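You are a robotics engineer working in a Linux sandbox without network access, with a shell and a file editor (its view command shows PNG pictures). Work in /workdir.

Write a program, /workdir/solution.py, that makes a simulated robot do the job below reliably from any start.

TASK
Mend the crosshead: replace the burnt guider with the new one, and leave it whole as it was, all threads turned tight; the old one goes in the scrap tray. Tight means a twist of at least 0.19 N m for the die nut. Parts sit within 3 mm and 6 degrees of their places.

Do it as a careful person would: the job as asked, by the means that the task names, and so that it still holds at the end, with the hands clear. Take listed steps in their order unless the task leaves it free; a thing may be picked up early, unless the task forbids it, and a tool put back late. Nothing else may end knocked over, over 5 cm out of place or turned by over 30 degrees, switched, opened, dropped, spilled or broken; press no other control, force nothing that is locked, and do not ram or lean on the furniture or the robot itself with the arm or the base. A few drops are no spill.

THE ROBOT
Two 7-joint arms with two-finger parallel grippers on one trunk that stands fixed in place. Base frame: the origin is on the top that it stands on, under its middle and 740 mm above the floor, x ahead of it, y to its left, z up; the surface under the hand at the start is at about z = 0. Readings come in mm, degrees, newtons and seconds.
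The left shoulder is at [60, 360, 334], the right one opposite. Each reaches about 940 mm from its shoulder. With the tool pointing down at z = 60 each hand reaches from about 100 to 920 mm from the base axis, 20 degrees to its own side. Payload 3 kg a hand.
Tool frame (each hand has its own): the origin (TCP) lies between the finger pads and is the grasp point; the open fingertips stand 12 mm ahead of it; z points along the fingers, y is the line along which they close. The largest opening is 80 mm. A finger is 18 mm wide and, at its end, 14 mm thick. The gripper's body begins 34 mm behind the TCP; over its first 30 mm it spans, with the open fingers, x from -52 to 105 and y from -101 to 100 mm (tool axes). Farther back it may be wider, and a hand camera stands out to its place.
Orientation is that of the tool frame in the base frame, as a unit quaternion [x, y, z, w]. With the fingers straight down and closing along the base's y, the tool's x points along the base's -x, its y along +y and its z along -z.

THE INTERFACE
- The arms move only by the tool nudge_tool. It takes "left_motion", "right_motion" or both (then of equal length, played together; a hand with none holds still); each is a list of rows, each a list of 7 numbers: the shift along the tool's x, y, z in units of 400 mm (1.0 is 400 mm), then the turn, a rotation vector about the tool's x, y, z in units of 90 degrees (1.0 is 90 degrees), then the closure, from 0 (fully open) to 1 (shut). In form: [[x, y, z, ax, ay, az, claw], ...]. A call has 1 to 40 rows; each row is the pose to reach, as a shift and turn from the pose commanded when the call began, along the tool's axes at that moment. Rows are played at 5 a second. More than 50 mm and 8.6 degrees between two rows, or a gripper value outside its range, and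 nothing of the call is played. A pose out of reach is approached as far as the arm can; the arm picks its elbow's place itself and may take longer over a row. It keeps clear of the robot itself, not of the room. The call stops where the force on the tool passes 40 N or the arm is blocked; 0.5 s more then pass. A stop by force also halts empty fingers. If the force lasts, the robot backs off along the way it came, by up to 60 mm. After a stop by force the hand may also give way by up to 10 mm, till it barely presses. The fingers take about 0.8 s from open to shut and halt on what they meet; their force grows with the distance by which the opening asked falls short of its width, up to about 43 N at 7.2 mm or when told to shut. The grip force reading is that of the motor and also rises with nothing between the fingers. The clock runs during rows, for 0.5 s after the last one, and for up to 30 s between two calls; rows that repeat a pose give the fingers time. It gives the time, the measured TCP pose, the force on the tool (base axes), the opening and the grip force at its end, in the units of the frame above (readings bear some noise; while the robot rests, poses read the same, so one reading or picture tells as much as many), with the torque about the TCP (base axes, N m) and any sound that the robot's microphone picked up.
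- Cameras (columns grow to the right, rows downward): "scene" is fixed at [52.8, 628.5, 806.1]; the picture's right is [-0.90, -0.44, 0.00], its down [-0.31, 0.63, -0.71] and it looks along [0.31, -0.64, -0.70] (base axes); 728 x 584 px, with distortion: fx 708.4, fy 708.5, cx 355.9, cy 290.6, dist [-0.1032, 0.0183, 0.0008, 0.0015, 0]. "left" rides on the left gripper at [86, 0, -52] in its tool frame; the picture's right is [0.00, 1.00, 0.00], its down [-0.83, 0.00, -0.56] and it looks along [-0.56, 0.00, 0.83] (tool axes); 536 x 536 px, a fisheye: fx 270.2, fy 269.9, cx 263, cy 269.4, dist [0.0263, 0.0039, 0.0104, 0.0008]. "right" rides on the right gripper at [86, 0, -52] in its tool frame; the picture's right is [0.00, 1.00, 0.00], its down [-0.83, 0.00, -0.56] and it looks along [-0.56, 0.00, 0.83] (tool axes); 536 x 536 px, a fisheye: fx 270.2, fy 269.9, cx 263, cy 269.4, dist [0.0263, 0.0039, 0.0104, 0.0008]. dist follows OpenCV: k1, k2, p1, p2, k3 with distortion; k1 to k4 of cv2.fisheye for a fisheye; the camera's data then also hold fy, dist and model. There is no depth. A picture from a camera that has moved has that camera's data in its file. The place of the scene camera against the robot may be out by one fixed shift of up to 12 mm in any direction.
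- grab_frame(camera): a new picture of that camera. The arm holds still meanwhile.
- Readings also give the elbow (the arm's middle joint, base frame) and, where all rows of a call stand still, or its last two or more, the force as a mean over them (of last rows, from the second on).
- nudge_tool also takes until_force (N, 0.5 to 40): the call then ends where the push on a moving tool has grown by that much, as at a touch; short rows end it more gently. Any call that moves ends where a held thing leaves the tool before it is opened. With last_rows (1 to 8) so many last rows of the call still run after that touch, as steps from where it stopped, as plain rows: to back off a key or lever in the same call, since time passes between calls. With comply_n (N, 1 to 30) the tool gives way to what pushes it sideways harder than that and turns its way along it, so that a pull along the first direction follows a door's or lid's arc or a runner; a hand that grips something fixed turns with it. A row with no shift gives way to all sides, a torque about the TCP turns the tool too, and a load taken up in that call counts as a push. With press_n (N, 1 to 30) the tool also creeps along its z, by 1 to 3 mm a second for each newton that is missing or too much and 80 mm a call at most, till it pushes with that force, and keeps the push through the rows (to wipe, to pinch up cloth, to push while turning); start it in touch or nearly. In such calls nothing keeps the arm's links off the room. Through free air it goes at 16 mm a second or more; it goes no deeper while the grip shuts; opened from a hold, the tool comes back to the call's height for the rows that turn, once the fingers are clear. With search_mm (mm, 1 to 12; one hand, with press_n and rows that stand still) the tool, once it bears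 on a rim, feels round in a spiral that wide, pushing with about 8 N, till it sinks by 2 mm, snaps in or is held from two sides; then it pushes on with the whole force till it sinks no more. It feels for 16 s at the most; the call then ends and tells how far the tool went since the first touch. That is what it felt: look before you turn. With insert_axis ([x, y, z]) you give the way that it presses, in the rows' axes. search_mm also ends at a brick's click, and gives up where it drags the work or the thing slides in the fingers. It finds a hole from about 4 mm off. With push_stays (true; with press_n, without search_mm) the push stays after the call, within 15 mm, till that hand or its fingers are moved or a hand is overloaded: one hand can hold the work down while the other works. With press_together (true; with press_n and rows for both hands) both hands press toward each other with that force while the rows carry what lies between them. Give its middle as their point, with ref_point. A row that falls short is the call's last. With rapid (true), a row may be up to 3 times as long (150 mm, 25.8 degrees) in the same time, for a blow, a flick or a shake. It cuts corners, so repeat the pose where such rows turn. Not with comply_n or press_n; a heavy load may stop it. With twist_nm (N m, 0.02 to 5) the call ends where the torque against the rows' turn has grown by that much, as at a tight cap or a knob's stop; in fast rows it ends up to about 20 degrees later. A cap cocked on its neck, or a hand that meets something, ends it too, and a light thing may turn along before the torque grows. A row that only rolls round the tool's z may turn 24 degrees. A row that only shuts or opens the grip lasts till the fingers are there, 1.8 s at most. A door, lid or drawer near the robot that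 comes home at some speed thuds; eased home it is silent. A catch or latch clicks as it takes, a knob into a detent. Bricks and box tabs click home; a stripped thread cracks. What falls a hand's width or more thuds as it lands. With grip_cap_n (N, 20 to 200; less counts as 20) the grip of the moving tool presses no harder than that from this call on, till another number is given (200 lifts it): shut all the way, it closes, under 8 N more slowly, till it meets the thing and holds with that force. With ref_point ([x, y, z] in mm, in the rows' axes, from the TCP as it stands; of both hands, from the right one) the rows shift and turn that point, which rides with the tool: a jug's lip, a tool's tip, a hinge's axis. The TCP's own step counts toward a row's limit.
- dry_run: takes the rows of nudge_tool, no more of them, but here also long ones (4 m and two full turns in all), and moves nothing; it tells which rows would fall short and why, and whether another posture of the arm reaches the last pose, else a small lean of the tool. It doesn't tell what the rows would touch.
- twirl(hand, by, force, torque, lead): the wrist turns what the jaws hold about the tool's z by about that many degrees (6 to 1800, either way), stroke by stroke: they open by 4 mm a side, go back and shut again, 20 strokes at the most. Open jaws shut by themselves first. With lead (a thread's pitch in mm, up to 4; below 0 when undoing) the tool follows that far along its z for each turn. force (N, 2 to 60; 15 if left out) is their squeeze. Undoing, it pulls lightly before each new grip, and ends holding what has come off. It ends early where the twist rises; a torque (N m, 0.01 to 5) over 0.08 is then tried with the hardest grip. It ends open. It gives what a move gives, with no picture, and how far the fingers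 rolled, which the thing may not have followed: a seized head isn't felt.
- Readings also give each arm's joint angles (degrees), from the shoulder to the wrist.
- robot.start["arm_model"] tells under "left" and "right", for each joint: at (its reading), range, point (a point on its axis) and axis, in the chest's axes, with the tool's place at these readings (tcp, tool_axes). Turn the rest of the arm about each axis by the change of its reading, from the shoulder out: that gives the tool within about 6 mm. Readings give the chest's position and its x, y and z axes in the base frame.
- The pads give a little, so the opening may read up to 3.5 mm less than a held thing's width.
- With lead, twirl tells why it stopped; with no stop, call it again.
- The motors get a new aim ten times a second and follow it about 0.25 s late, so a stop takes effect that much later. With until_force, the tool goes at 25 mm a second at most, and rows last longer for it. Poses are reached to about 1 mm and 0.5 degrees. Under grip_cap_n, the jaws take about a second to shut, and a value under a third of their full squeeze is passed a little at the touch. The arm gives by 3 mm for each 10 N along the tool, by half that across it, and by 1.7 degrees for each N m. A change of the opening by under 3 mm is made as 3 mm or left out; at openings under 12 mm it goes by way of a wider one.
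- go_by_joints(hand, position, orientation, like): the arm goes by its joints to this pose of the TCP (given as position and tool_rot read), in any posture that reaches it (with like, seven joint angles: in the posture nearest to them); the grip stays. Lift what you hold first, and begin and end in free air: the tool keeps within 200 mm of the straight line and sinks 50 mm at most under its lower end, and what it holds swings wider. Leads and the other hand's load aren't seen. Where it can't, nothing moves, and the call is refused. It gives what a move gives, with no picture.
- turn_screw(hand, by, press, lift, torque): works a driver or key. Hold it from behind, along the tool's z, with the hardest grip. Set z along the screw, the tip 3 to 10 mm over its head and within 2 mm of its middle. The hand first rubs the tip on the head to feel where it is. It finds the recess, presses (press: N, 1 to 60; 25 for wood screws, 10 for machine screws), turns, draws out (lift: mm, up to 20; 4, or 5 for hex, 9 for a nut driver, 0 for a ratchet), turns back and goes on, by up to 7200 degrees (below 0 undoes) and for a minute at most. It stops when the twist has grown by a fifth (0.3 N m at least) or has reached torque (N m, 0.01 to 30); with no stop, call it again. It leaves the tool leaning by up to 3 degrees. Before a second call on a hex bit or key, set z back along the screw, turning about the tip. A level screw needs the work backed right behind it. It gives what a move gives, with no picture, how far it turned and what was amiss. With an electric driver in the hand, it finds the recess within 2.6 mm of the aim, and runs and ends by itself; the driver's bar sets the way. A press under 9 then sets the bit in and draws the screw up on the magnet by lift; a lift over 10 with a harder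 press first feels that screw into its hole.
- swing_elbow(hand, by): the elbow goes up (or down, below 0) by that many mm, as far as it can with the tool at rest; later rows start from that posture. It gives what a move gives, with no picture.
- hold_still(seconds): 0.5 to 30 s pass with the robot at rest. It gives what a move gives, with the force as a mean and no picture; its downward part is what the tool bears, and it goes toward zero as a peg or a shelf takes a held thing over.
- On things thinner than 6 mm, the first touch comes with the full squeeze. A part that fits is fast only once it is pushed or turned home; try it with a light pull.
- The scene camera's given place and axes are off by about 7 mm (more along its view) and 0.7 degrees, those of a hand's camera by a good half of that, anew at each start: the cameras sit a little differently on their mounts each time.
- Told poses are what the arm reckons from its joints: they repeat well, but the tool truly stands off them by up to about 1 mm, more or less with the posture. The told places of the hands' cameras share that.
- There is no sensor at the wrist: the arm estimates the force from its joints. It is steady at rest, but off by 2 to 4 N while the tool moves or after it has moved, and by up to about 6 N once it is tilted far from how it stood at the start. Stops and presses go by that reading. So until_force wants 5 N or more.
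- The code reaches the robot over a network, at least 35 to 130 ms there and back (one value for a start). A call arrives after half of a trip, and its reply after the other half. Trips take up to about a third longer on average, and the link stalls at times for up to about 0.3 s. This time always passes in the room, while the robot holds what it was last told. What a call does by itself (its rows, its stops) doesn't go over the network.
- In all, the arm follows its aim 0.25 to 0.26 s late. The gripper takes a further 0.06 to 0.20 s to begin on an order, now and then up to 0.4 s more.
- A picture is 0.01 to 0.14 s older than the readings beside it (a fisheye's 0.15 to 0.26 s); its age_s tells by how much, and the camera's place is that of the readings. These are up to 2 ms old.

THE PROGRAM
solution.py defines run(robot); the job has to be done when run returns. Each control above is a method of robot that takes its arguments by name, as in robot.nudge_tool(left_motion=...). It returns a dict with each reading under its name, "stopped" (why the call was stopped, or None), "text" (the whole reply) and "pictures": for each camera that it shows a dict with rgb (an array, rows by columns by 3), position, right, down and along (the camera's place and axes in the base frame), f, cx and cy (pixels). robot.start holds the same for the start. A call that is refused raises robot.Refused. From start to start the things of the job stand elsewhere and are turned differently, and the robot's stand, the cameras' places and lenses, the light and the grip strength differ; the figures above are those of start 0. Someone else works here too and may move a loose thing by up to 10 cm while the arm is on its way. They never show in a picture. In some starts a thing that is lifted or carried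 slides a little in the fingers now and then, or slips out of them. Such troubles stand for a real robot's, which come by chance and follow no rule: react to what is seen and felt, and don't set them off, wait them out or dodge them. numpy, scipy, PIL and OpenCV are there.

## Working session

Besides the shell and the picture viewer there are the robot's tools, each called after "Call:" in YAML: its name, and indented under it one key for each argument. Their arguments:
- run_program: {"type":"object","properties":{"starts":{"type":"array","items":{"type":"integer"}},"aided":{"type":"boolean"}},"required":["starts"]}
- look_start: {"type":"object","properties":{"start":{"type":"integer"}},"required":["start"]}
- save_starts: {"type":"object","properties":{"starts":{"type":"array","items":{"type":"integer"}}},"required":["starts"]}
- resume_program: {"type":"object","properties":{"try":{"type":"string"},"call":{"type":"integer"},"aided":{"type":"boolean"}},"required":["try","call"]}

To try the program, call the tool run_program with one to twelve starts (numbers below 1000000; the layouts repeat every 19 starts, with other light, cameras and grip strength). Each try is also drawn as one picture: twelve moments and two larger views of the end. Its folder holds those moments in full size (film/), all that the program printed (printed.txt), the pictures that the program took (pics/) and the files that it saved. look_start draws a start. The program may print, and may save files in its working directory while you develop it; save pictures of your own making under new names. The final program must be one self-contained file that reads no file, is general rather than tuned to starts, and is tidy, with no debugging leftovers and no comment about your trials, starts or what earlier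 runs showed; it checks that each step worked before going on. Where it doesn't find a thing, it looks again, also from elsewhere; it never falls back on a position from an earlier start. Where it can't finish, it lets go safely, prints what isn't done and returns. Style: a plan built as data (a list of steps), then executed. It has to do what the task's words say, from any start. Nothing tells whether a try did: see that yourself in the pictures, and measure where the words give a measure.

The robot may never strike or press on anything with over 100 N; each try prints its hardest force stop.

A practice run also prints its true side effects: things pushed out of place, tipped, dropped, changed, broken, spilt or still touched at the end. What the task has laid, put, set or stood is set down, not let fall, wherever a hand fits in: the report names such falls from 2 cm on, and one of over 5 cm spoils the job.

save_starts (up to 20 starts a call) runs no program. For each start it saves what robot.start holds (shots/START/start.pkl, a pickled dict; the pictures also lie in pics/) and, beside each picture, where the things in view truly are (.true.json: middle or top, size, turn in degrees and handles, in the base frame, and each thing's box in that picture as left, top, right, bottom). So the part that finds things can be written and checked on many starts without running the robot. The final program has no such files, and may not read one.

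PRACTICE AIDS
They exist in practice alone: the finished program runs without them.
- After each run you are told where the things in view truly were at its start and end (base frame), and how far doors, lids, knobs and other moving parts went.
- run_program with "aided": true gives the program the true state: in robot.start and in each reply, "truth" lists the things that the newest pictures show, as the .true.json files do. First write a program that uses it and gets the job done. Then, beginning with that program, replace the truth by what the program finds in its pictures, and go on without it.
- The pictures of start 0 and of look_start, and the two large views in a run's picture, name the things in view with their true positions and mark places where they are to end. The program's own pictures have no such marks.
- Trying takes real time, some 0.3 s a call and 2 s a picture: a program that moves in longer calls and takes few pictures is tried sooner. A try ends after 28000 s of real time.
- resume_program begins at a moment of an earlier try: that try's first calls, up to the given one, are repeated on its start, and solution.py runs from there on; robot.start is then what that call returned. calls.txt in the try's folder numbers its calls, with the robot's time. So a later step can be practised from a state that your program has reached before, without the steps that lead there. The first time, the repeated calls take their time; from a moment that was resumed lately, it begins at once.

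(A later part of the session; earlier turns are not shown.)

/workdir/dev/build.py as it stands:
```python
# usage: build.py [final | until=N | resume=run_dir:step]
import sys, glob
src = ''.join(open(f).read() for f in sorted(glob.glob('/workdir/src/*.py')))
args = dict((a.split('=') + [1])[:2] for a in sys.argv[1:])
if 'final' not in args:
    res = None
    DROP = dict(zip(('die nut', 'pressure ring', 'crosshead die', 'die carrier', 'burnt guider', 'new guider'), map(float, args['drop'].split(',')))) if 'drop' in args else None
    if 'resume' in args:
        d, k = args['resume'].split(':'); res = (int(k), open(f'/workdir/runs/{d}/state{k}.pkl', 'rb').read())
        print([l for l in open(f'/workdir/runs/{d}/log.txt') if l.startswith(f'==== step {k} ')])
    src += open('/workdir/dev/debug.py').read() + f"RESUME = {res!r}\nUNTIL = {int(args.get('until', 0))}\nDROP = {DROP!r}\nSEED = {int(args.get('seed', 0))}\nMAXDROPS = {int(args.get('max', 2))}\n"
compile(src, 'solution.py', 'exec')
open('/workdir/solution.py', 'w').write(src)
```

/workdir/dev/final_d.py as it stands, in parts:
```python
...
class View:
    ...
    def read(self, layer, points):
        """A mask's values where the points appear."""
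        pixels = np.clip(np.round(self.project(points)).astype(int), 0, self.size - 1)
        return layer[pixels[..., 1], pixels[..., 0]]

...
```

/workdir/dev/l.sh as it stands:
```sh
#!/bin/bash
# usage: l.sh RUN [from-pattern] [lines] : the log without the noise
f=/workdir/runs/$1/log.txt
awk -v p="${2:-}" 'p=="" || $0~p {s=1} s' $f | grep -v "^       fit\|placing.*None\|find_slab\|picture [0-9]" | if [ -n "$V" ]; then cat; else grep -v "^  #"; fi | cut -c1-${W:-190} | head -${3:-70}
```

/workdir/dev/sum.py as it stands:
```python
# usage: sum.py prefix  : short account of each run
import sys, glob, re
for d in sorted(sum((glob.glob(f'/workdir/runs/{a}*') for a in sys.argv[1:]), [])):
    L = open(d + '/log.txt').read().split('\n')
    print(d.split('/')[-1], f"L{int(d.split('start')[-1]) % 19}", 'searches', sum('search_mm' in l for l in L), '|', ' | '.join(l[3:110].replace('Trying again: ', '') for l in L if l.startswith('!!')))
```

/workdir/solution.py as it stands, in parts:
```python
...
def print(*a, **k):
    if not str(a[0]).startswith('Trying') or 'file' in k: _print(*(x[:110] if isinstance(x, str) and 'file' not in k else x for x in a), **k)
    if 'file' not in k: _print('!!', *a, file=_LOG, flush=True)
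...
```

Call:
run_program:
  starts: [2014,3002,3003,3005,3007,3011,3013,3017,3018,3019,3020,3036]
  aided: true

```text
start 2014: the program ran to its end; ended at 255 s after 164 calls; force stops 0; side effects: none; picture: runs/062_start2014/film.png
truly, at the start (base frame, mm): new guider middle [219.0, 127.0, 25.0], turned 142.0 degrees; crosshead die middle [305.0, 150.0, 130.0], turned -90.0 degrees; pressure ring middle [305.0, 150.0, 139.0], turned -90.0 degrees; die nut middle [305.0, 150.0, 115.0], turned -90.0 degrees; scrap top [362.0, -37.0, 4.0], turned 131.0 degrees; leaflet middle [614.0, 115.0, 133.0], turned -91.0 degrees; scrap tray middle [362.0, -37.0, 18.0], turned 131.0 degrees
truly, at the end (base frame, mm): new guider middle [219.0, 127.0, 25.0], turned 142.0 degrees; die carrier middle [431.0, -160.0, 18.0], turned -120.0 degrees; crosshead die middle [445.0, 198.0, 17.0], turned -119.0 degrees; pressure ring middle [447.0, 80.0, 6.0], turned -60.0 degrees; die nut middle [147.0, 5.0, 36.0], turned -58.0 degrees; burnt guider middle [363.0, -38.0, 29.0], turned -121.0 degrees; scrap top [362.0, -37.0, 4.0], turned 131.0 degrees; scrap tray middle [362.0, -37.0, 18.0], turned 131.0 degrees; leaflet middle [614.0, 115.0, 133.0], turned -91.0 degrees
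The crosshead is mended.
cpu 31 calls 164 pics 20

start 3002: the program ran to its end; ended at 253 s after 144 calls; force stops 0; side effects: none; picture: runs/062_start3002/film.png
truly, at the start (base frame, mm): new guider middle [219.0, 127.0, 25.0], turned 142.0 degrees; crosshead die middle [305.0, 150.0, 130.0], turned -90.0 degrees; pressure ring middle [305.0, 150.0, 139.0], turned -90.0 degrees; die nut middle [305.0, 150.0, 115.0], turned -90.0 degrees; scrap top [362.0, -37.0, 4.0], turned 131.0 degrees; leaflet middle [614.0, 115.0, 133.0], turned -91.0 degrees; scrap tray middle [362.0, -37.0, 18.0], turned 131.0 degrees
truly, at the end (base frame, mm): new guider middle [219.0, 127.0, 25.0], turned 142.0 degrees; die carrier middle [415.0, -174.0, 18.0], turned -120.0 degrees; crosshead die middle [445.0, 215.0, 17.0], turned -105.0 degrees; pressure ring middle [445.0, 80.0, 6.0], turned -60.0 degrees; die nut middle [146.0, 6.0, 36.0], turned -57.0 degrees; burnt guider middle [363.0, -38.0, 29.0], turned -120.0 degrees; scrap top [362.0, -37.0, 4.0], turned 131.0 degrees; scrap tray middle [362.0, -37.0, 18.0], turned 131.0 degrees; leaflet middle [614.0, 115.0, 133.0], turned -91.0 degrees
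The crosshead is mended.
cpu 42 calls 144 pics 19

start 3003: the program ran to its end; ended at 256 s after 149 calls; force stops 0; side effects: none; picture: runs/062_start3003/film.png
truly, at the start (base frame, mm): new guider middle [302.0, 85.0, 9.0], turned -82.0 degrees; crosshead die middle [205.0, 150.0, 130.0], turned -90.0 degrees; pressure ring middle [205.0, 150.0, 139.0], turned -90.0 degrees; die nut middle [205.0, 150.0, 115.0], turned -90.0 degrees; scrap top [284.0, -112.0, 4.0], turned -93.0 degrees; leaflet middle [459.0, 51.0, 133.0], turned -88.0 degrees; scrap tray middle [284.0, -112.0, 18.0], turned -93.0 degrees
truly, at the end (base frame, mm): new guider middle [302.0, 85.0, 9.0], turned -82.0 degrees; die carrier middle [220.0, 4.0, 18.0], turned -150.0 degrees; crosshead die middle [309.0, 244.0, 17.0], turned 165.0 degrees; pressure ring middle [130.0, 33.0, 6.0], turned -150.0 degrees; die nut middle [400.0, -282.0, 36.0], turned -156.0 degrees; burnt guider middle [284.0, -112.0, 29.0], turned -64.0 degrees; scrap top [284.0, -112.0, 4.0], turned -93.0 degrees; scrap tray middle [284.0, -112.0, 18.0], turned -93.0 degrees; leaflet middle [459.0, 51.0, 133.0], turned -88.0 degrees
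The crosshead is mended.
cpu 31 calls 149 pics 18

start 3005: the program ran to its end; ended at 265 s after 152 calls; force stops 0; side effects: none; picture: runs/062_start3005/film.png
truly, at the start (base frame, mm): new guider middle [155.0, -38.0, 25.0], turned 104.0 degrees; crosshead die middle [255.0, 50.0, 130.0], turned -90.0 degrees; pressure ring middle [255.0, 50.0, 139.0], turned -90.0 degrees; die nut middle [255.0, 50.0, 115.0], turned -90.0 degrees; scrap top [311.0, -203.0, 4.0], turned 82.0 degrees; leaflet middle [552.0, 125.0, 133.0], turned -83.0 degrees
truly, at the end (base frame, mm): new guider middle [155.0, -38.0, 25.0], turned 104.0 degrees; die carrier middle [403.0, 34.0, 18.0], turned -60.0 degrees; crosshead die middle [386.0, 125.0, 17.0], turned 31.0 degrees; pressure ring middle [326.0, 198.0, 6.0], turned -75.0 degrees; die nut middle [386.0, -72.0, 36.0], turned -116.0 degrees; burnt guider middle [311.0, -203.0, 29.0], turned -120.0 degrees; scrap top [311.0, -203.0, 4.0], turned 82.0 degrees; scrap tray middle [311.0, -203.0, 18.0], turned 82.0 degrees; leaflet middle [552.0, 125.0, 133.0], turned -83.0 degrees
The crosshead is mended.
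cpu 31 calls 152 pics 18

start 3007: the program ran to its end; ended at 279 s after 152 calls; force stops 0; side effects: none; picture: runs/062_start3007/film.png
truly, at the start (base frame, mm): new guider middle [301.0, 36.0, 25.0], turned -127.0 degrees; crosshead die middle [305.0, 150.0, 130.0], turned -90.0 degrees; pressure ring middle [305.0, 150.0, 139.0], turned -90.0 degrees; die nut middle [305.0, 150.0, 115.0], turned -90.0 degrees; scrap top [364.0, -88.0, 4.0], turned -112.0 degrees; leaflet middle [509.0, 241.0, 133.0], turned -81.0 degrees; scrap tray middle [364.0, -88.0, 18.0], turned -112.0 degrees
truly, at the end (base frame, mm): new guider middle [301.0, 36.0, 25.0], turned -127.0 degrees; die carrier middle [489.0, -160.0, 18.0], turned -120.0 degrees; crosshead die middle [503.0, -71.0, 17.0], turned -150.0 degrees; pressure ring middle [159.0, -42.0, 6.0], turned -75.0 degrees; die nut middle [159.0, 65.0, 36.0], turned -89.0 degrees; burnt guider middle [365.0, -88.0, 29.0], turned -63.0 degrees; scrap top [364.0, -88.0, 4.0], turned -112.0 degrees; scrap tray middle [364.0, -88.0, 18.0], turned -112.0 degrees; leaflet middle [509.0, 241.0, 133.0], turned -81.0 degrees
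The crosshead is mended.
cpu 42 calls 152 pics 18

start 3011: the program ran to its end; ended at 306 s after 211 calls; force stops 0; side effects: none; picture: runs/062_start3011/film.png
truly, at the start (base frame, mm): new guider middle [343.0, 72.0, 25.0], turned -161.0 degrees; crosshead die middle [255.0, 200.0, 130.0], turned -90.0 degrees; pressure ring middle [255.0, 200.0, 139.0], turned -90.0 degrees; die nut middle [255.0, 200.0, 115.0], turned -90.0 degrees; scrap top [89.0, 122.0, 4.0], turned 12.0 degrees; leaflet middle [545.0, 186.0, 133.0], turned -107.0 degrees
truly, at the end (base frame, mm): new guider middle [343.0, 72.0, 25.0], turned -161.0 degrees; die carrier middle [355.0, -160.0, 18.0], turned -135.0 degrees; crosshead die middle [398.0, 231.0, 17.0], turned 120.0 degrees; pressure ring middle [413.0, -85.0, 6.0], turned -179.0 degrees; die nut middle [310.0, -70.0, 36.0], turned -122.0 degrees; burnt guider middle [91.0, 121.0, 29.0], turned 23.0 degrees; scrap top [89.0, 122.0, 4.0], turned 12.0 degrees; scrap tray middle [89.0, 122.0, 18.0], turned 12.0 degrees
The crosshead is mended.
cpu 46 calls 211 pics 21

start 3013: the program ran to its end; ended at 270 s after 145 calls; force stops 0; side effects: none; picture: runs/062_start3013/film.png
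truly, at the start (base frame, mm): new guider middle [359.0, -11.0, 9.0], turned 1.0 degrees; crosshead die middle [305.0, 100.0, 130.0], turned -90.0 degrees; pressure ring middle [305.0, 100.0, 139.0], turned -90.0 degrees; die nut middle [305.0, 100.0, 115.0], turned -90.0 degrees; scrap top [172.0, -68.0, 4.0], turned -85.0 degrees; leaflet middle [629.0, 16.0, 133.0], turned -93.0 degrees
truly, at the end (base frame, mm): new guider middle [359.0, -11.0, 9.0], turned 1.0 degrees; die carrier middle [460.0, 95.0, 18.0], turned -15.0 degrees; crosshead die middle [340.0, 246.0, 17.0], turned 30.0 degrees; pressure ring middle [444.0, 184.0, 6.0], turned -105.0 degrees; die nut middle [160.0, 80.0, 36.0], turned -69.0 degrees; burnt guider middle [175.0, -71.0, 29.0], turned -45.0 degrees; scrap top [172.0, -68.0, 4.0], turned -85.0 degrees; scrap tray middle [172.0, -68.0, 18.0], turned -85.0 degrees
The crosshead is mended.
cpu 43 calls 145 pics 19

start 3017: the program ran to its end; ended at 273 s after 144 calls; force stops 0; side effects: xh old was dropped, not set down; picture: runs/062_start3017/film.png
truly, at the start (base frame, mm): new guider middle [146.0, -116.0, 25.0], turned -142.0 degrees; crosshead die middle [255.0, 0.0, 130.0], turned -90.0 degrees; pressure ring middle [255.0, 0.0, 139.0], turned -90.0 degrees; die nut middle [255.0, 0.0, 115.0], turned -90.0 degrees; scrap top [322.0, -249.0, 4.0], turned -89.0 degrees; leaflet middle [560.0, -79.0, 133.0], turned -100.0 degrees; scrap tray middle [322.0, -249.0, 18.0], turned -89.0 degrees
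truly, at the end (base frame, mm): new guider middle [146.0, -116.0, 25.0], turned -142.0 degrees; die carrier middle [134.0, 64.0, 18.0], turned 155.0 degrees; crosshead die middle [371.0, -118.0, 17.0], turned -90.0 degrees; pressure ring middle [387.0, 93.0, 6.0], turned -87.0 degrees; die nut middle [283.0, 153.0, 36.0], turned -71.0 degrees; burnt guider middle [325.0, -250.0, 29.0], turned -165.0 degrees; scrap top [322.0, -249.0, 4.0], turned -89.0 degrees; scrap tray middle [322.0, -249.0, 18.0], turned -89.0 degrees; leaflet middle [560.0, -79.0, 133.0], turned -100.0 degrees
The crosshead is mended.
cpu 55 calls 144 pics 18

start 3018: the program ran to its end; ended at 276 s after 152 calls; force stops 0; side effects: none; picture: runs/062_start3018/film.png
truly, at the start (base frame, mm): new guider middle [99.0, -186.0, 25.0], turned 130.0 degrees; crosshead die middle [255.0, 50.0, 130.0], turned -90.0 degrees; pressure ring middle [255.0, 50.0, 139.0], turned -90.0 degrees; die nut middle [255.0, 50.0, 115.0], turned -90.0 degrees; scrap top [287.0, -119.0, 4.0], turned 108.0 degrees; leaflet middle [516.0, 141.0, 133.0], turned -98.0 degrees
truly, at the end (base frame, mm): new guider middle [99.0, -186.0, 25.0], turned 130.0 degrees; die carrier middle [431.0, -159.0, 18.0], turned -120.0 degrees; crosshead die middle [130.0, 65.0, 17.0], turned 150.0 degrees; pressure ring middle [132.0, -24.0, 6.0], turned -30.0 degrees; die nut middle [326.0, 215.0, 36.0], turned -87.0 degrees; burnt guider middle [288.0, -122.0, 29.0], turned -150.0 degrees; scrap top [287.0, -119.0, 4.0], turned 108.0 degrees; scrap tray middle [287.0, -119.0, 18.0], turned 108.0 degrees; leaflet middle [516.0, 141.0, 133.0], turned -98.0 degrees
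The crosshead is mended.
cpu 42 calls 152 pics 18

start 3019: the program ran to its end; ended at 330 s after 189 calls; force stops 0; side effects: none; picture: runs/062_start3019/film.png
truly, at the start (base frame, mm): new guider middle [201.0, 114.0, 25.0], turned -10.0 degrees; crosshead die middle [255.0, 200.0, 130.0], turned -90.0 degrees; pressure ring middle [255.0, 200.0, 139.0], turned -90.0 degrees; die nut middle [255.0, 200.0, 115.0], turned -90.0 degrees; scrap top [307.0, 7.0, 4.0], turned -3.0 degrees; leaflet middle [568.0, 259.0, 133.0], turned -94.0 degrees; scrap tray middle [307.0, 7.0, 18.0], turned -3.0 degrees
truly, at the end (base frame, mm): new guider middle [201.0, 114.0, 25.0], turned -10.0 degrees; die carrier middle [355.0, -129.0, 18.0], turned -120.0 degrees; crosshead die middle [430.0, -56.0, 17.0], turned -120.0 degrees; pressure ring middle [401.0, 218.0, 6.0], turned 15.0 degrees; die nut middle [385.0, 125.0, 36.0], turned -110.0 degrees; burnt guider middle [307.0, -5.0, 13.0], turned 5.0 degrees; scrap top [307.0, 6.0, 4.0], turned -3.0 degrees; scrap tray middle [307.0, 6.0, 18.0], turned -3.0 degrees; leaflet middle [568.0, 259.0, 133.0], turned -94.0 degrees
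The crosshead is mended.
cpu 87 calls 189 pics 26

start 3020: the program ran to its end; ended at 354 s after 190 calls; force stops 3, the hardest at 40 N; side effects: none; picture: runs/062_start3020/film.png
truly, at the start (base frame, mm): new guider middle [174.0, -41.0, 25.0], turned 30.0 degrees; crosshead die middle [305.0, 100.0, 130.0], turned -90.0 degrees; pressure ring middle [305.0, 100.0, 139.0], turned -90.0 degrees; die nut middle [305.0, 100.0, 115.0], turned -90.0 degrees; scrap top [397.0, -158.0, 4.0], turned -102.0 degrees; leaflet middle [494.0, 156.0, 133.0], turned -83.0 degrees; scrap tray middle [397.0, -158.0, 18.0], turned -102.0 degrees
truly, at the end (base frame, mm): new guider middle [174.0, -41.0, 25.0], turned 30.0 degrees; die carrier middle [550.0, -162.0, 18.0], turned -119.0 degrees; crosshead die middle [320.0, -1.0, 17.0], turned -78.0 degrees; pressure ring middle [312.0, 242.0, 6.0], turned -51.0 degrees; die nut middle [163.0, 91.0, 36.0], turned 154.0 degrees; burnt guider middle [397.0, -160.0, 29.0], turned -119.0 degrees; scrap top [397.0, -158.0, 4.0], turned -102.0 degrees; scrap tray middle [397.0, -158.0, 18.0], turned -102.0 degrees; leaflet middle [494.0, 156.0, 133.0], turned -83.0 degrees
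The crosshead is mended.
cpu 81 calls 190 pics 24

start 3036: the program ran to its end; ended at 272 s after 165 calls; force stops 1, the hardest at 40 N; side effects: xh old was dropped, not set down; picture: runs/062_start3036/film.png
truly, at the start (base frame, mm): new guider middle [146.0, -116.0, 25.0], turned -142.0 degrees; crosshead die middle [255.0, 0.0, 130.0], turned -90.0 degrees; pressure ring middle [255.0, 0.0, 139.0], turned -90.0 degrees; die nut middle [255.0, 0.0, 115.0], turned -90.0 degrees; scrap top [322.0, -249.0, 4.0], turned -89.0 degrees; leaflet middle [560.0, -79.0, 133.0], turned -100.0 degrees; scrap tray middle [322.0, -249.0, 18.0], turned -89.0 degrees
truly, at the end (base frame, mm): new guider middle [146.0, -116.0, 25.0], turned -142.0 degrees; die carrier middle [370.0, -118.0, 18.0], turned -105.0 degrees; crosshead die middle [132.0, 63.0, 17.0], turned 154.0 degrees; pressure ring middle [400.0, 77.0, 6.0], turned -105.0 degrees; die nut middle [281.0, 153.0, 36.0], turned -77.0 degrees; burnt guider middle [301.0, -271.0, 13.0], turned 2.0 degrees; scrap top [321.0, -249.0, 4.0], turned -89.0 degrees; scrap tray middle [321.0, -249.0, 18.0], turned -89.0 degrees; leaflet middle [560.0, -79.0, 133.0], turned -100.0 degrees
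The crosshead is mended.
cpu 45 calls 165 pics 19
```

```bash
cd /workdir && ls runs/062_start3017 | grep -v "^view\|^fit\|^state" ; python dev/sum.py 062 | cut -c1-260; W=150 dev/l.sh 062_start3017 "step 6" 40; for r in 020_start84 054_start775 048_start591 048_start589 056_start784; do echo == $r; grep -A3 "held thing left" runs/$r/log.txt | grep "T burnt" | cut -c1-100; grep -o "scrap tray \[[^]]*\]" runs/$r/log.txt | head -1; done
```

```text
calls.txt
film
film.png
log.txt
pics
printed.txt
solution.py
062_start2014 L0 searches 0 | the burnt guider has slipped from the fingers. | FORCED DROP burnt guider row 2 in ['travel'] | the burnt guider has slipped from the fingers. | The crosshead is mended. | cpu 31 calls 164 pics 20
062_start3002 L0 searches 0 | FORCED DROP burnt guider row 2 in [] | the burnt guider has slipped from the fingers. | The crosshead is mended. | cpu 42 calls 144 pics 19
062_start3003 L1 searches 0 | FORCED DROP burnt guider row 1 in ['take'] | the burnt guider has slipped from the fingers. | The crosshead is mended. | cpu 31 calls 149 pics 18
062_start3005 L3 searches 0 | FORCED DROP burnt guider row 1 in ['travel'] | the burnt guider has slipped from the fingers. | The crosshead is mended. | cpu 31 calls 152 pics 18
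062_start3007 L5 searches 0 | FORCED DROP burnt guider row 0 in ['travel'] | the burnt guider has slipped from the fingers. | The crosshead is mended. | cpu 42 calls 152 pics 18
062_start3011 L9 searches 0 | FORCED DROP burnt guider row 7 in ['travel'] | the burnt guider has slipped from the fingers. | The crosshead is mended. | cpu 46 calls 211 pics 21
062_start3013 L11 searches 0 | FORCED DROP burnt guider row 2 in [] | the burnt guider has slipped from the fingers. | The crosshead is mended. | cpu 43 calls 145 pics 19
062_start3017 L15 searches 0 | FORCED DROP burnt guider row 14 in ['travel'] | the burnt guider has slipped from the fingers. | The crosshead is mended. | cpu 55 calls 144 pics 18
062_start3018 L16 searches 0 | FORCED DROP burnt guider row 1 in ['travel'] | the burnt guider has slipped from the fingers. | The crosshead is mended. | cpu 42 calls 152 pics 18
062_start3019 L17 searches 0 | FORCED DROP burnt guider row 2 in ['travel'] | the burnt guider has slipped from the fingers. | the burnt guider is not seen in the scrap tray. | The crosshead is mended. | cpu 87 calls 189 pics 26
062_start3020 L18 searches 0 | the die nut has slipped from the fingers. | the crosshead die has slipped from the fingers. | FORCED DROP burnt guider row 2 in [] | the burnt guider has slipped from the fingers. | The crosshead is mended. | cpu 81 calls 190 pic
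062_start3036 L15 searches 0 | FORCED DROP burnt guider row 0 in [] | the burnt guider has slipped from the fingers. | The crosshead is mended. | cpu 45 calls 165 pics 19
==== step 6 put the burnt guider in the scrap tray (after call 115, t 230.6)
>> take  burnt guider
    choose_grasp  burnt guider P([253.7  -0.1  74. ] y0 p0.0) -> G(P([253.7  -0.1 106. ] y105 p0.0) o46 held P([  0.   0. -32.] y0 p0.0))
    sight_head   -> P([253.9  -0.1   0. ] y0 p0.0)
    height_on_head  burnt guider  -> 0.30
    sight_head   -> P([253.9  -0.1   0. ] y0 p0.0)
      T burnt guider [254, 0, 124] y-90 t0
    placing  P([ 324.5 -250.1   29. ] y0 p0.0) False -> P([ 324.5 -250.1   36. ] y30 p0.0)
!! FORCED DROP burnt guider row 14 in ['travel']
      T burnt guider [325, -250, 29] y-165 t0
!! Trying again: the burnt guider has slipped from the fingers.
>> recover  the burnt guider has slipped from the fingers
>> unload 
>> retrieve  burnt guider
>> search  burnt guider [ 324.4 -249.9  141.7]
    anywhere burnt guider -> P([ 324.7 -249.7    4. ] y0 p0.0) 0.81
!! The crosshead is mended.
!! cpu 55 calls 144 pics 18
== 020_start84
      T burnt guider [322, -38, 25] y-113 t0
scrap tray [349, -205, 18]
== 054_start775
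      T burnt guider [301, -156, 25] y178 t0
scrap tray [322, -249, 18]
== 048_start591
      T burnt guider [255, 150, 99] y-86 t0
scrap tray [328, -117, 18]
== 048_start589
scrap tray [362, -37, 18]
== 056_start784
scrap tray [364, -88, 18]
```

```bash
cd /workdir && for r in runs/062_*; do echo "$r: $(awk '/step 6/{s=1} s' $r/log.txt | grep "placing.*-> P" | sed 's/.*-> P(//' | tr '\n' ' ' | cut -c1-150) | $(awk '/step 6/{s=1} s' $r/log.txt | grep "find_slab   red" | awk '{print $NF}' | tr '\n' ' ')"; done; V=1 W=170 dev/l.sh 062_start3019 "FORCED" 70 | tail -48 | grep -v "q\[.*n1 "
```

```text
runs/062_start2014: [362.2 -38.   36. ] y75 p0.0) [362.2 -38.   36. ] y75 p0.0)  | 0.79 0.76 
runs/062_start3002: [364.  -38.7  36. ] y75 p0.0)  | 0.81 0.78 0.77 
runs/062_start3003: [ 285.1 -112.5   36. ] y150 p0.0)  | 0.73 0.56 
runs/062_start3005: [ 310.7 -201.6   36. ] y75 p0.0) [ 310.7 -201.6   36. ] y75 p0.0)  | 0.78 0.67 
runs/062_start3007: [365.4 -87.4  36. ] y120 p0.0) [365.4 -87.4  36. ] y120 p0.0)  | 0.72 0.68 
runs/062_start3011: [ 86.3 108.2  36. ] y195 p0.0) [ 91.2 122.9  36. ] y90 p0.0)  | 0.78 0.70 0.77 0.70 
runs/062_start3013: [176.1 -69.1  36. ] y150 p0.0)  | 0.73 0.73 0.73 
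runs/062_start3017: [ 324.5 -250.1   36. ] y30 p0.0)  | 0.73 0.72 
runs/062_start3018: [ 290.5 -121.2   36. ] y45 p0.0) [ 290.5 -121.2   36. ] y45 p0.0)  | 0.78 0.73 
runs/062_start3019: [304.5   4.7  36. ] y105 p0.0) [307.5  12.3  30.4] y90 p45.0)  | 0.74 0.69 0.70 0.50 0.68 0.69 
runs/062_start3020: [ 397.6 -157.3   36. ] y75 p0.0)  | 0.74 0.68 0.69 
runs/062_start3036: [ 324.9 -248.3   36. ] y-60 p0.0)  | 0.79 0.74 0.73 
  #125 r t233.5 n1  p[273.5, 124.6, 154.3] y114 p0.0 F[-2.4, 1.5, -0.8] Mz0.14 w14.0 f0.0 q[22, 17, 43, 131, -20, 37, -33]  
  #126 r t234.4 n2  p[272.6, 124.9, 155.6] y114 p0.3 F[-1.4, 0.4, -1.2] Mz0.02 w14.0 f0.0 q[22, 17, 43, 130, -19, 38, -34]  
>> retrieve  burnt guider
  #128 r t236.1 n5  p[255.1, 199.0, 169.8] y114 p-0.3 F[-2.1, -1.1, -0.7] Mz0.0 w79.5 f0.0 q[31, 25, 41, 117, -23, 45, -28]  
    sight_head   -> P([255.2 198.7   0. ] y0 p0.0)
    height_on_head  burnt guider  -> None
>> search  burnt guider [273.5 124.6 154.4]
  #131 r t240.8 n20  p[273.8, 125.2, 219.7] y-19 p-0.0 F[0.4, 1.0, 0.1] Mz0.0 w79.5 f0.1 q[39, 6, 26, 129, -4, 45, 87]  
  #134 r t244.3 n14  p[273.3, 124.6, 220.6] y66 p0.2 F[-1.2, -0.8, -0.3] Mz0.02 w79.5 f0.1 q[34, 6, 32, 129, -4, 45, 3]  
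  #137 r t249.3 n15  p[274.2, 124.3, 220.1] y156 p0.3 F[-1.7, 0.1, 0.2] Mz0.1 w79.5 f0.1 q[28, 6, 38, 129, -6, 44, -85]  
  #140 r t252.8 n14  p[273.2, 124.5, 219.7] y-119 p-0.1 F[-1.1, -0.2, -0.5] Mz-0.03 w79.5 f0.1 q[20, 7, 45, 129, -7, 45, -169]  
    anywhere burnt guider -> P([245.2 281.5   9. ] y457 p90.0) 0.72
>> take  burnt guider
    choose_grasp  burnt guider P([245.2 281.5   9. ] y457 p90.0) -> G(P([245.1 309.9  16.2] y232 p-25.0) o51 held P([ 17.1   0.  -15.9] y0 p-65.0))
   dry runs short: 16
  #160 r t285.6 n9  p[244.9, 309.9, 95.0] y-128 p-14.8 F[-2.0, -1.8, 0.1] Mz0.1 w50.5 f0.1 q[41, 63, 49, 72, -38, 76, -140]  
    near burnt guider P([245.2 281.5   9. ] y457 p90.0) -> P([245.4 282.    9. ] y457 p90.0) 0.63
  #162 r t287.0 n3  p[244.8, 310.4, 96.0] y-128 p-25.2 F[-1.9, -2.2, 1.8] Mz0.04 w50.5 f0.1 q[48, 71, 48, 54, -33, 92, -146]  
  #163 r t290.9 n3 {'until_force': 8} p[245.2, 310.6, 15.9] y-128 p-24.8 F[-2.7, -0.7, 0.0] Mz0.29 w50.5 f0.1 q[51, 78, 44, 50, -34, 86, -147]  
  #164 r t292.1 n1 {'grip_cap_n': 200} p[245.1, 310.7, 16.0] y-128 p-24.7 F[-2.9, -0.3, 0.2] Mz0.3 w17.0 f27.4 q[51, 78, 44, 50, -34, 86, -147]  
  #165 r t293.7 n5  p[245.5, 310.3, 97.3] y-128 p-24.8 F[-3.4, -2.6, 0.4] Mz0.01 w17.0 f26.8 q[48, 70, 47, 55, -32, 91, -146]  
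      T burnt guider [244, 308, 90] y142 t90
    placing  P([307.5   4.6  30.6] y0 p-20.0) False -> P([307.5  12.3  30.4] y90 p45.0)
  #168 r t299.7 n25  p[307.2, 12.2, 133.3] y90 p15.0 F[-2.7, -1.2, 0.5] Mz0.31 w17.0 f26.8 q[22, 11, 35, 137, -19, 48, -16]  
      T burnt guider [307, 10, 126] y45 t50
  #170 r t301.5 n5  p[306.7, 13.5, 133.7] y90 p44.9 F[-2.5, -1.5, -1.1] Mz0.21 w17.0 f27.2 q[34, 28, 31, 115, -29, 86, -6]  
      T burnt guider [307, 8, 128] y56 t21
  #171 r t305.4 n5 {'until_force': 7} p[306.2, 13.1, 54.8] y90 p44.7 F[-1.5, 0.6, 0.8] Mz0.46 w17.0 f27.0 q[37, 38, 28, 114, -33, 79, -2]  
      T burnt guider [306, 7, 50] y56 t21
  #172 r t307.9 n9 {'until_force': 7} p[305.8, 13.6, 34.2] y90 p45.2 F[-2.0, -1.2, 1.1] Mz0.28 w17.0 f27.0 q[37, 41, 27, 113, -34, 78, -1] stopped in row 9 (right hand): 
      T burnt guider [306, 8, 29] y56 t20
  #173 r t308.9 n1  p[305.7, 13.5, 34.2] y90 p45.2 F[-2.1, -1.3, 0.4] Mz0.29 w31.0 f0.0 q[37, 41, 27, 113, -34, 78, -1]  
      T burnt guider [307, -5, 13] y5 t90
  #174 r t310.2 n4  p[305.9, 13.1, 95.8] y90 p45.2 F[-4.3, 0.2, 1.8] Mz0.09 w31.0 f0.1 q[36, 33, 29, 115, -31, 83, -5]  
    near burnt guider P([305.8  14.5   5.5] y270 p20.0) -> P([306.   15.7   5.5] y267 p20.0) 0.39
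!! Trying again: the burnt guider is not seen in the scrap tray.
>> recover  the burnt guider is not seen in the scrap tray
  #176 r t312.6 n1  p[305.9, 13.1, 95.5] y90 p45.2 F[-4.3, 0.1, 1.7] Mz0.09 w45.0 f0.0 q[36, 33, 29, 115, -31, 83, -5]  
  #177 r t313.5 n2  p[305.9, 13.1, 95.6] y90 p45.2 F[-4.3, 0.2, 1.9] Mz0.09 w45.0 f0.0 q[36, 33, 29, 115, -31, 83, -5]  
>> retrieve  burnt guider
>> search  burnt guider [305.8  14.5   5.5]
  #179 r t317.9 n19  p[305.5, 15.3, 220.5] y-28 p-0.3 F[-1.9, -0.2, 0.8] Mz-0.02 w80.0 f0.0 q[23, -8, 33, 145, 6, 42, 80]  
  #182 r t321.4 n14  p[305.5, 14.3, 220.1] y56 p-0.1 F[-1.2, -2.1, 3.0] Mz0.02 w80.0 f0.0 q[30, -8, 26, 145, 5, 41, -3]  
  #185 r t326.4 n15  p[305.7, 14.2, 219.3] y147 p0.4 F[-0.7, -1.0, 1.8] Mz0.14 w80.0 f0.1 q[37, -7, 19, 145, 3, 41, -92]  
  #188 r t330.0 n14  p[305.8, 14.1, 220.1] y-128 p0.1 F[-0.8, -0.5, 0.0] Mz0.0 w80.0 f0.0 q[43, -7, 13, 145, 2, 41, -177]  
    anywhere burnt guider -> P([304.7  17.9  13. ] y275 p90.0) 0.80
!! The crosshead is mended.
!! cpu 87 calls 189 pics 26
```

```bash
cd /workdir && python dev/build.py final && cp solution.py dev/final_e.py && awk 'length>120' solution.py; grep -c "development\|pickle\|truth" solution.py; python - <<'E'
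import builtins,dis,types
src=open('/workdir/solution.py').read(); ns={}
exec(compile(src,'solution.py','exec'),ns)
def names(co):
    for i in dis.get_instructions(co):
        if i.opname=='LOAD_GLOBAL': yield i.argval
    for c in co.co_consts:
        if isinstance(c,types.CodeType): yield from names(c)
print('undefined',{n for n in names(compile(src,'s','exec')) if n not in ns and not hasattr(builtins,n)})
E
diff dev/final_d.py solution.py | wc -l
```

```text
0
undefined set()
17
```

Call:
run_program:
  starts: [4009,4010,4011,4012,4013,4014,4015,4016,4017,4018,4019,4020]

```text
start 4009: the program ran to its end; ended at 488 s after 302 calls; force stops 1, the hardest at 40 N; side effects: none; picture: runs/063_start4009/film.png
truly, at the start (base frame, mm): new guider middle [219.0, 127.0, 25.0], turned 142.0 degrees; crosshead die middle [305.0, 150.0, 130.0], turned -90.0 degrees; pressure ring middle [305.0, 150.0, 139.0], turned -90.0 degrees; die nut middle [305.0, 150.0, 115.0], turned -90.0 degrees; scrap top [362.0, -37.0, 4.0], turned 131.0 degrees; leaflet middle [614.0, 115.0, 133.0], turned -91.0 degrees; scrap tray middle [362.0, -37.0, 18.0], turned 131.0 degrees
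truly, at the end (base frame, mm): new guider middle [305.0, 150.0, 99.0], turned -128.0 degrees; crosshead die middle [306.0, 149.0, 130.0], turned -83.0 degrees; pressure ring middle [306.0, 149.0, 139.0], turned -90.0 degrees; die nut middle [305.0, 150.0, 115.0], turned -105.0 degrees; burnt guider middle [362.0, -39.0, 29.0], turned -121.0 degrees; scrap top [362.0, -37.0, 4.0], turned 131.0 degrees; scrap tray middle [362.0, -37.0, 18.0], turned 131.0 degrees; leaflet middle [614.0, 115.0, 133.0], turned -91.0 degrees
Trying again: the die carrier has slipped from the fingers.
The crosshead is mended.

start 4010: the program ran to its end; ended at 498 s after 297 calls; force stops 0; side effects: none; picture: runs/063_start4010/film.png
truly, at the start (base frame, mm): new guider middle [302.0, 85.0, 9.0], turned -82.0 degrees; crosshead die middle [205.0, 150.0, 130.0], turned -90.0 degrees; pressure ring middle [205.0, 150.0, 139.0], turned -90.0 degrees; die nut middle [205.0, 150.0, 115.0], turned -90.0 degrees; scrap top [284.0, -112.0, 4.0], turned -93.0 degrees; leaflet middle [459.0, 51.0, 133.0], turned -88.0 degrees
truly, at the end (base frame, mm): new guider middle [205.0, 150.0, 99.0], turned 123.0 degrees; crosshead die middle [205.0, 149.0, 130.0], turned -89.0 degrees; pressure ring middle [205.0, 149.0, 139.0], turned -90.0 degrees; die nut middle [205.0, 150.0, 115.0], turned -96.0 degrees; burnt guider middle [284.0, -112.0, 29.0], turned -61.0 degrees; scrap top [284.0, -112.0, 4.0], turned -93.0 degrees; leaflet middle [459.0, 51.0, 133.0], turned -88.0 degrees; scrap tray middle [284.0, -112.0, 18.0], turned -93.0 degrees
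The crosshead is mended.

start 4011: the program ran to its end; ended at 483 s after 286 calls; force stops 0; side effects: none; picture: runs/063_start4011/film.png
truly, at the start (base frame, mm): new guider middle [260.0, 37.0, 25.0], turned -115.0 degrees; crosshead die middle [255.0, 150.0, 130.0], turned -90.0 degrees; pressure ring middle [255.0, 150.0, 139.0], turned -90.0 degrees; die nut middle [255.0, 150.0, 115.0], turned -90.0 degrees; scrap top [328.0, -117.0, 4.0], turned -88.0 degrees; leaflet middle [535.0, 230.0, 133.0], turned -97.0 degrees
truly, at the end (base frame, mm): new guider middle [255.0, 150.0, 99.0], turned -115.0 degrees; crosshead die middle [256.0, 149.0, 130.0], turned -106.0 degrees; pressure ring middle [256.0, 149.0, 139.0], turned -90.0 degrees; die nut middle [255.0, 150.0, 115.0], turned -92.0 degrees; burnt guider middle [329.0, -118.0, 29.0], turned -105.0 degrees; scrap top [328.0, -117.0, 4.0], turned -88.0 degrees; leaflet middle [535.0, 230.0, 133.0], turned -97.0 degrees; scrap tray middle [328.0, -117.0, 18.0], turned -88.0 degrees
The crosshead is mended.

start 4012: the program ran to its end; ended at 486 s after 293 calls; force stops 1, the hardest at 40 N; side effects: none; picture: runs/063_start4012/film.png
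truly, at the start (base frame, mm): new guider middle [155.0, -38.0, 25.0], turned 104.0 degrees; crosshead die middle [255.0, 50.0, 130.0], turned -90.0 degrees; pressure ring middle [255.0, 50.0, 139.0], turned -90.0 degrees; die nut middle [255.0, 50.0, 115.0], turned -90.0 degrees; scrap top [311.0, -203.0, 4.0], turned 82.0 degrees; leaflet middle [552.0, 125.0, 133.0], turned -83.0 degrees; scrap tray middle [311.0, -203.0, 18.0], turned 82.0 degrees
truly, at the end (base frame, mm): crosshead die middle [255.0, 51.0, 130.0], turned -105.0 degrees; pressure ring middle [255.0, 51.0, 139.0], turned -90.0 degrees; die nut middle [255.0, 50.0, 115.0], turned -105.0 degrees; burnt guider middle [312.0, -203.0, 29.0], turned -60.0 degrees; scrap top [311.0, -202.0, 4.0], turned 82.0 degrees; leaflet middle [552.0, 125.0, 133.0], turned -83.0 degrees; scrap tray middle [311.0, -202.0, 18.0], turned 82.0 degrees
The crosshead is mended.

start 4013: the program ran to its end; ended at 511 s after 299 calls; force stops 0; side effects: none; picture: runs/063_start4013/film.png
truly, at the start (base frame, mm): new guider middle [329.0, -267.0, 25.0], turned -64.0 degrees; crosshead die middle [305.0, 0.0, 130.0], turned -90.0 degrees; pressure ring middle [305.0, 0.0, 139.0], turned -90.0 degrees; die nut middle [305.0, 0.0, 115.0], turned -90.0 degrees; scrap top [369.0, -164.0, 4.0], turned -172.0 degrees; leaflet middle [584.0, -3.0, 133.0], turned -86.0 degrees; scrap tray middle [369.0, -164.0, 18.0], turned -172.0 degrees
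truly, at the end (base frame, mm): new guider middle [305.0, 0.0, 99.0], turned 117.0 degrees; crosshead die middle [306.0, -1.0, 130.0], turned -92.0 degrees; pressure ring middle [306.0, -1.0, 139.0], turned -89.0 degrees; die nut middle [305.0, 0.0, 115.0], turned -95.0 degrees; burnt guider middle [369.0, -163.0, 29.0], turned -120.0 degrees; scrap top [369.0, -164.0, 4.0], turned -172.0 degrees; scrap tray middle [369.0, -164.0, 18.0], turned -172.0 degrees; leaflet middle [584.0, -3.0, 133.0], turned -86.0 degrees
The crosshead is mended.

start 4014: the program ran to its end; ended at 540 s after 310 calls; force stops 0; side effects: none; picture: runs/063_start4014/film.png
truly, at the start (base frame, mm): new guider middle [301.0, 36.0, 25.0], turned -127.0 degrees; crosshead die middle [305.0, 150.0, 130.0], turned -90.0 degrees; pressure ring middle [305.0, 150.0, 139.0], turned -90.0 degrees; die nut middle [305.0, 150.0, 115.0], turned -90.0 degrees; scrap top [364.0, -88.0, 4.0], turned -112.0 degrees; leaflet middle [509.0, 241.0, 133.0], turned -81.0 degrees
truly, at the end (base frame, mm): new guider middle [305.0, 150.0, 99.0], turned -128.0 degrees; crosshead die middle [305.0, 149.0, 130.0], turned -85.0 degrees; pressure ring middle [306.0, 149.0, 139.0], turned -90.0 degrees; die nut middle [305.0, 150.0, 115.0], turned -105.0 degrees; burnt guider middle [362.0, -89.0, 29.0], turned -75.0 degrees; scrap top [364.0, -88.0, 4.0], turned -112.0 degrees; leaflet middle [509.0, 241.0, 133.0], turned -81.0 degrees; scrap tray middle [364.0, -88.0, 18.0], turned -112.0 degrees
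Trying again: the die carrier is not where it was.
The crosshead is mended.

start 4015: the program ran to its end; ended at 522 s after 325 calls; force stops 0; side effects: none; picture: runs/063_start4015/film.png
truly, at the start (base frame, mm): new guider middle [270.0, -140.0, 25.0], turned 21.0 degrees; crosshead die middle [255.0, 100.0, 130.0], turned -90.0 degrees; pressure ring middle [255.0, 100.0, 139.0], turned -90.0 degrees; die nut middle [255.0, 100.0, 115.0], turned -90.0 degrees; scrap top [358.0, -43.0, 4.0], turned -158.0 degrees; leaflet middle [591.0, 107.0, 133.0], turned -87.0 degrees
truly, at the end (base frame, mm): new guider middle [255.0, 100.0, 99.0], turned 19.0 degrees; crosshead die middle [255.0, 99.0, 130.0], turned -90.0 degrees; pressure ring middle [256.0, 99.0, 139.0], turned -45.0 degrees; die nut middle [255.0, 100.0, 115.0], turned -107.0 degrees; burnt guider middle [357.0, -44.0, 29.0], turned -106.0 degrees; scrap top [358.0, -43.0, 4.0], turned -158.0 degrees; scrap tray middle [358.0, -43.0, 18.0], turned -158.0 degrees; leaflet middle [591.0, 107.0, 133.0], turned -87.0 degrees
The crosshead is mended.

start 4016: the program ran to its end; ended at 487 s after 291 calls; force stops 1, the hardest at 40 N; side effects: none; picture: runs/063_start4016/film.png
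truly, at the start (base frame, mm): new guider middle [193.0, 61.0, 25.0], turned 117.0 degrees; crosshead die middle [205.0, 150.0, 130.0], turned -90.0 degrees; pressure ring middle [205.0, 150.0, 139.0], turned -90.0 degrees; die nut middle [205.0, 150.0, 115.0], turned -90.0 degrees; scrap top [300.0, -116.0, 4.0], turned -59.0 degrees; leaflet middle [416.0, 261.0, 133.0], turned -73.0 degrees; scrap tray middle [300.0, -116.0, 18.0], turned -59.0 degrees
truly, at the end (base frame, mm): new guider middle [205.0, 150.0, 99.0], turned 132.0 degrees; crosshead die middle [205.0, 150.0, 130.0], turned -90.0 degrees; pressure ring middle [206.0, 150.0, 139.0], turned -90.0 degrees; die nut middle [205.0, 150.0, 115.0], turned -96.0 degrees; burnt guider middle [300.0, -118.0, 29.0], turned -150.0 degrees; scrap top [300.0, -116.0, 4.0], turned -59.0 degrees; leaflet middle [416.0, 261.0, 133.0], turned -73.0 degrees; scrap tray middle [300.0, -116.0, 18.0], turned -59.0 degrees
The crosshead is mended.

start 4017: the program ran to its end; ended at 483 s after 292 calls; force stops 0; side effects: none; picture: runs/063_start4017/film.png
truly, at the start (base frame, mm): new guider middle [358.0, -66.0, 25.0], turned -134.0 degrees; crosshead die middle [305.0, 50.0, 130.0], turned -90.0 degrees; pressure ring middle [305.0, 50.0, 139.0], turned -90.0 degrees; die nut middle [305.0, 50.0, 115.0], turned -90.0 degrees; scrap top [349.0, -205.0, 4.0], turned -89.0 degrees; scrap tray middle [349.0, -205.0, 18.0], turned -89.0 degrees; leaflet middle [620.0, 38.0, 133.0], turned -78.0 degrees
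truly, at the end (base frame, mm): new guider middle [305.0, 50.0, 99.0], turned -118.0 degrees; crosshead die middle [306.0, 49.0, 130.0], turned -89.0 degrees; pressure ring middle [306.0, 49.0, 139.0], turned -89.0 degrees; die nut middle [305.0, 50.0, 115.0], turned -81.0 degrees; burnt guider middle [349.0, -205.0, 29.0], turned -164.0 degrees; scrap top [349.0, -205.0, 4.0], turned -89.0 degrees; leaflet middle [620.0, 38.0, 133.0], turned -78.0 degrees; scrap tray middle [349.0, -205.0, 18.0], turned -89.0 degrees
The crosshead is mended.

start 4018: the program ran to its end; ended at 549 s after 318 calls; force stops 0; side effects: none; picture: runs/063_start4018/film.png
truly, at the start (base frame, mm): new guider middle [343.0, 72.0, 25.0], turned -161.0 degrees; crosshead die middle [255.0, 200.0, 130.0], turned -90.0 degrees; pressure ring middle [255.0, 200.0, 139.0], turned -90.0 degrees; die nut middle [255.0, 200.0, 115.0], turned -90.0 degrees; scrap top [89.0, 122.0, 4.0], turned 12.0 degrees; leaflet middle [545.0, 186.0, 133.0], turned -107.0 degrees
truly, at the end (base frame, mm): new guider middle [255.0, 200.0, 99.0], turned -161.0 degrees; crosshead die middle [255.0, 199.0, 130.0], turned -87.0 degrees; pressure ring middle [256.0, 199.0, 139.0], turned -89.0 degrees; die nut middle [255.0, 200.0, 115.0], turned -93.0 degrees; burnt guider middle [89.0, 120.0, 29.0], turned -121.0 degrees; scrap top [89.0, 122.0, 4.0], turned 12.0 degrees; scrap tray middle [89.0, 122.0, 18.0], turned 12.0 degrees; leaflet middle [545.0, 186.0, 133.0], turned -107.0 degrees
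Trying again: the fingers have not closed on the part.
Trying again: the die carrier is not where it was.
The crosshead is mended.

start 4019: the program ran to its end; ended at 457 s after 289 calls; force stops 1, the hardest at 40 N; side effects: none; picture: runs/063_start4019/film.png
truly, at the start (base frame, mm): new guider middle [454.0, 121.0, 25.0], turned 0.0 degrees; crosshead die middle [305.0, 150.0, 130.0], turned -90.0 degrees; pressure ring middle [305.0, 150.0, 139.0], turned -90.0 degrees; die nut middle [305.0, 150.0, 115.0], turned -90.0 degrees; scrap top [415.0, -111.0, 4.0], turned 102.0 degrees; leaflet middle [626.0, 34.0, 133.0], turned -95.0 degrees; scrap tray middle [415.0, -111.0, 18.0], turned 102.0 degrees
truly, at the end (base frame, mm): new guider middle [305.0, 150.0, 99.0], turned -16.0 degrees; crosshead die middle [305.0, 149.0, 130.0], turned -90.0 degrees; pressure ring middle [305.0, 149.0, 139.0], turned -74.0 degrees; die nut middle [305.0, 150.0, 115.0], turned -101.0 degrees; burnt guider middle [416.0, -112.0, 29.0], turned -150.0 degrees; scrap top [415.0, -111.0, 4.0], turned 102.0 degrees; leaflet middle [626.0, 34.0, 133.0], turned -95.0 degrees; scrap tray middle [415.0, -111.0, 18.0], turned 102.0 degrees
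The crosshead is mended.

start 4020: the program ran to its end; ended at 527 s after 311 calls; force stops 0; side effects: none; picture: runs/063_start4020/film.png
truly, at the start (base frame, mm): new guider middle [359.0, -11.0, 9.0], turned 1.0 degrees; crosshead die middle [305.0, 100.0, 130.0], turned -90.0 degrees; pressure ring middle [305.0, 100.0, 139.0], turned -90.0 degrees; die nut middle [305.0, 100.0, 115.0], turned -90.0 degrees; scrap top [172.0, -68.0, 4.0], turned -85.0 degrees; leaflet middle [629.0, 16.0, 133.0], turned -93.0 degrees
truly, at the end (base frame, mm): new guider middle [305.0, 100.0, 99.0], turned 41.0 degrees; crosshead die middle [305.0, 99.0, 130.0], turned -89.0 degrees; pressure ring middle [306.0, 99.0, 139.0], turned -90.0 degrees; die nut middle [305.0, 100.0, 115.0], turned -101.0 degrees; burnt guider middle [173.0, -70.0, 29.0], turned -45.0 degrees; scrap top [172.0, -68.0, 4.0], turned -85.0 degrees; scrap tray middle [172.0, -68.0, 18.0], turned -85.0 degrees; leaflet middle [629.0, 16.0, 133.0], turned -93.0 degrees
Trying again: the die carrier is not where it was.
The crosshead is mended.
```

```bash
cd /workdir && cmp solution.py dev/final_e.py && echo same; wc -l solution.py; python -c "import ast;ast.parse(open('solution.py').read());print('ok')"
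```

```text
same
1707 solution.py
ok
```

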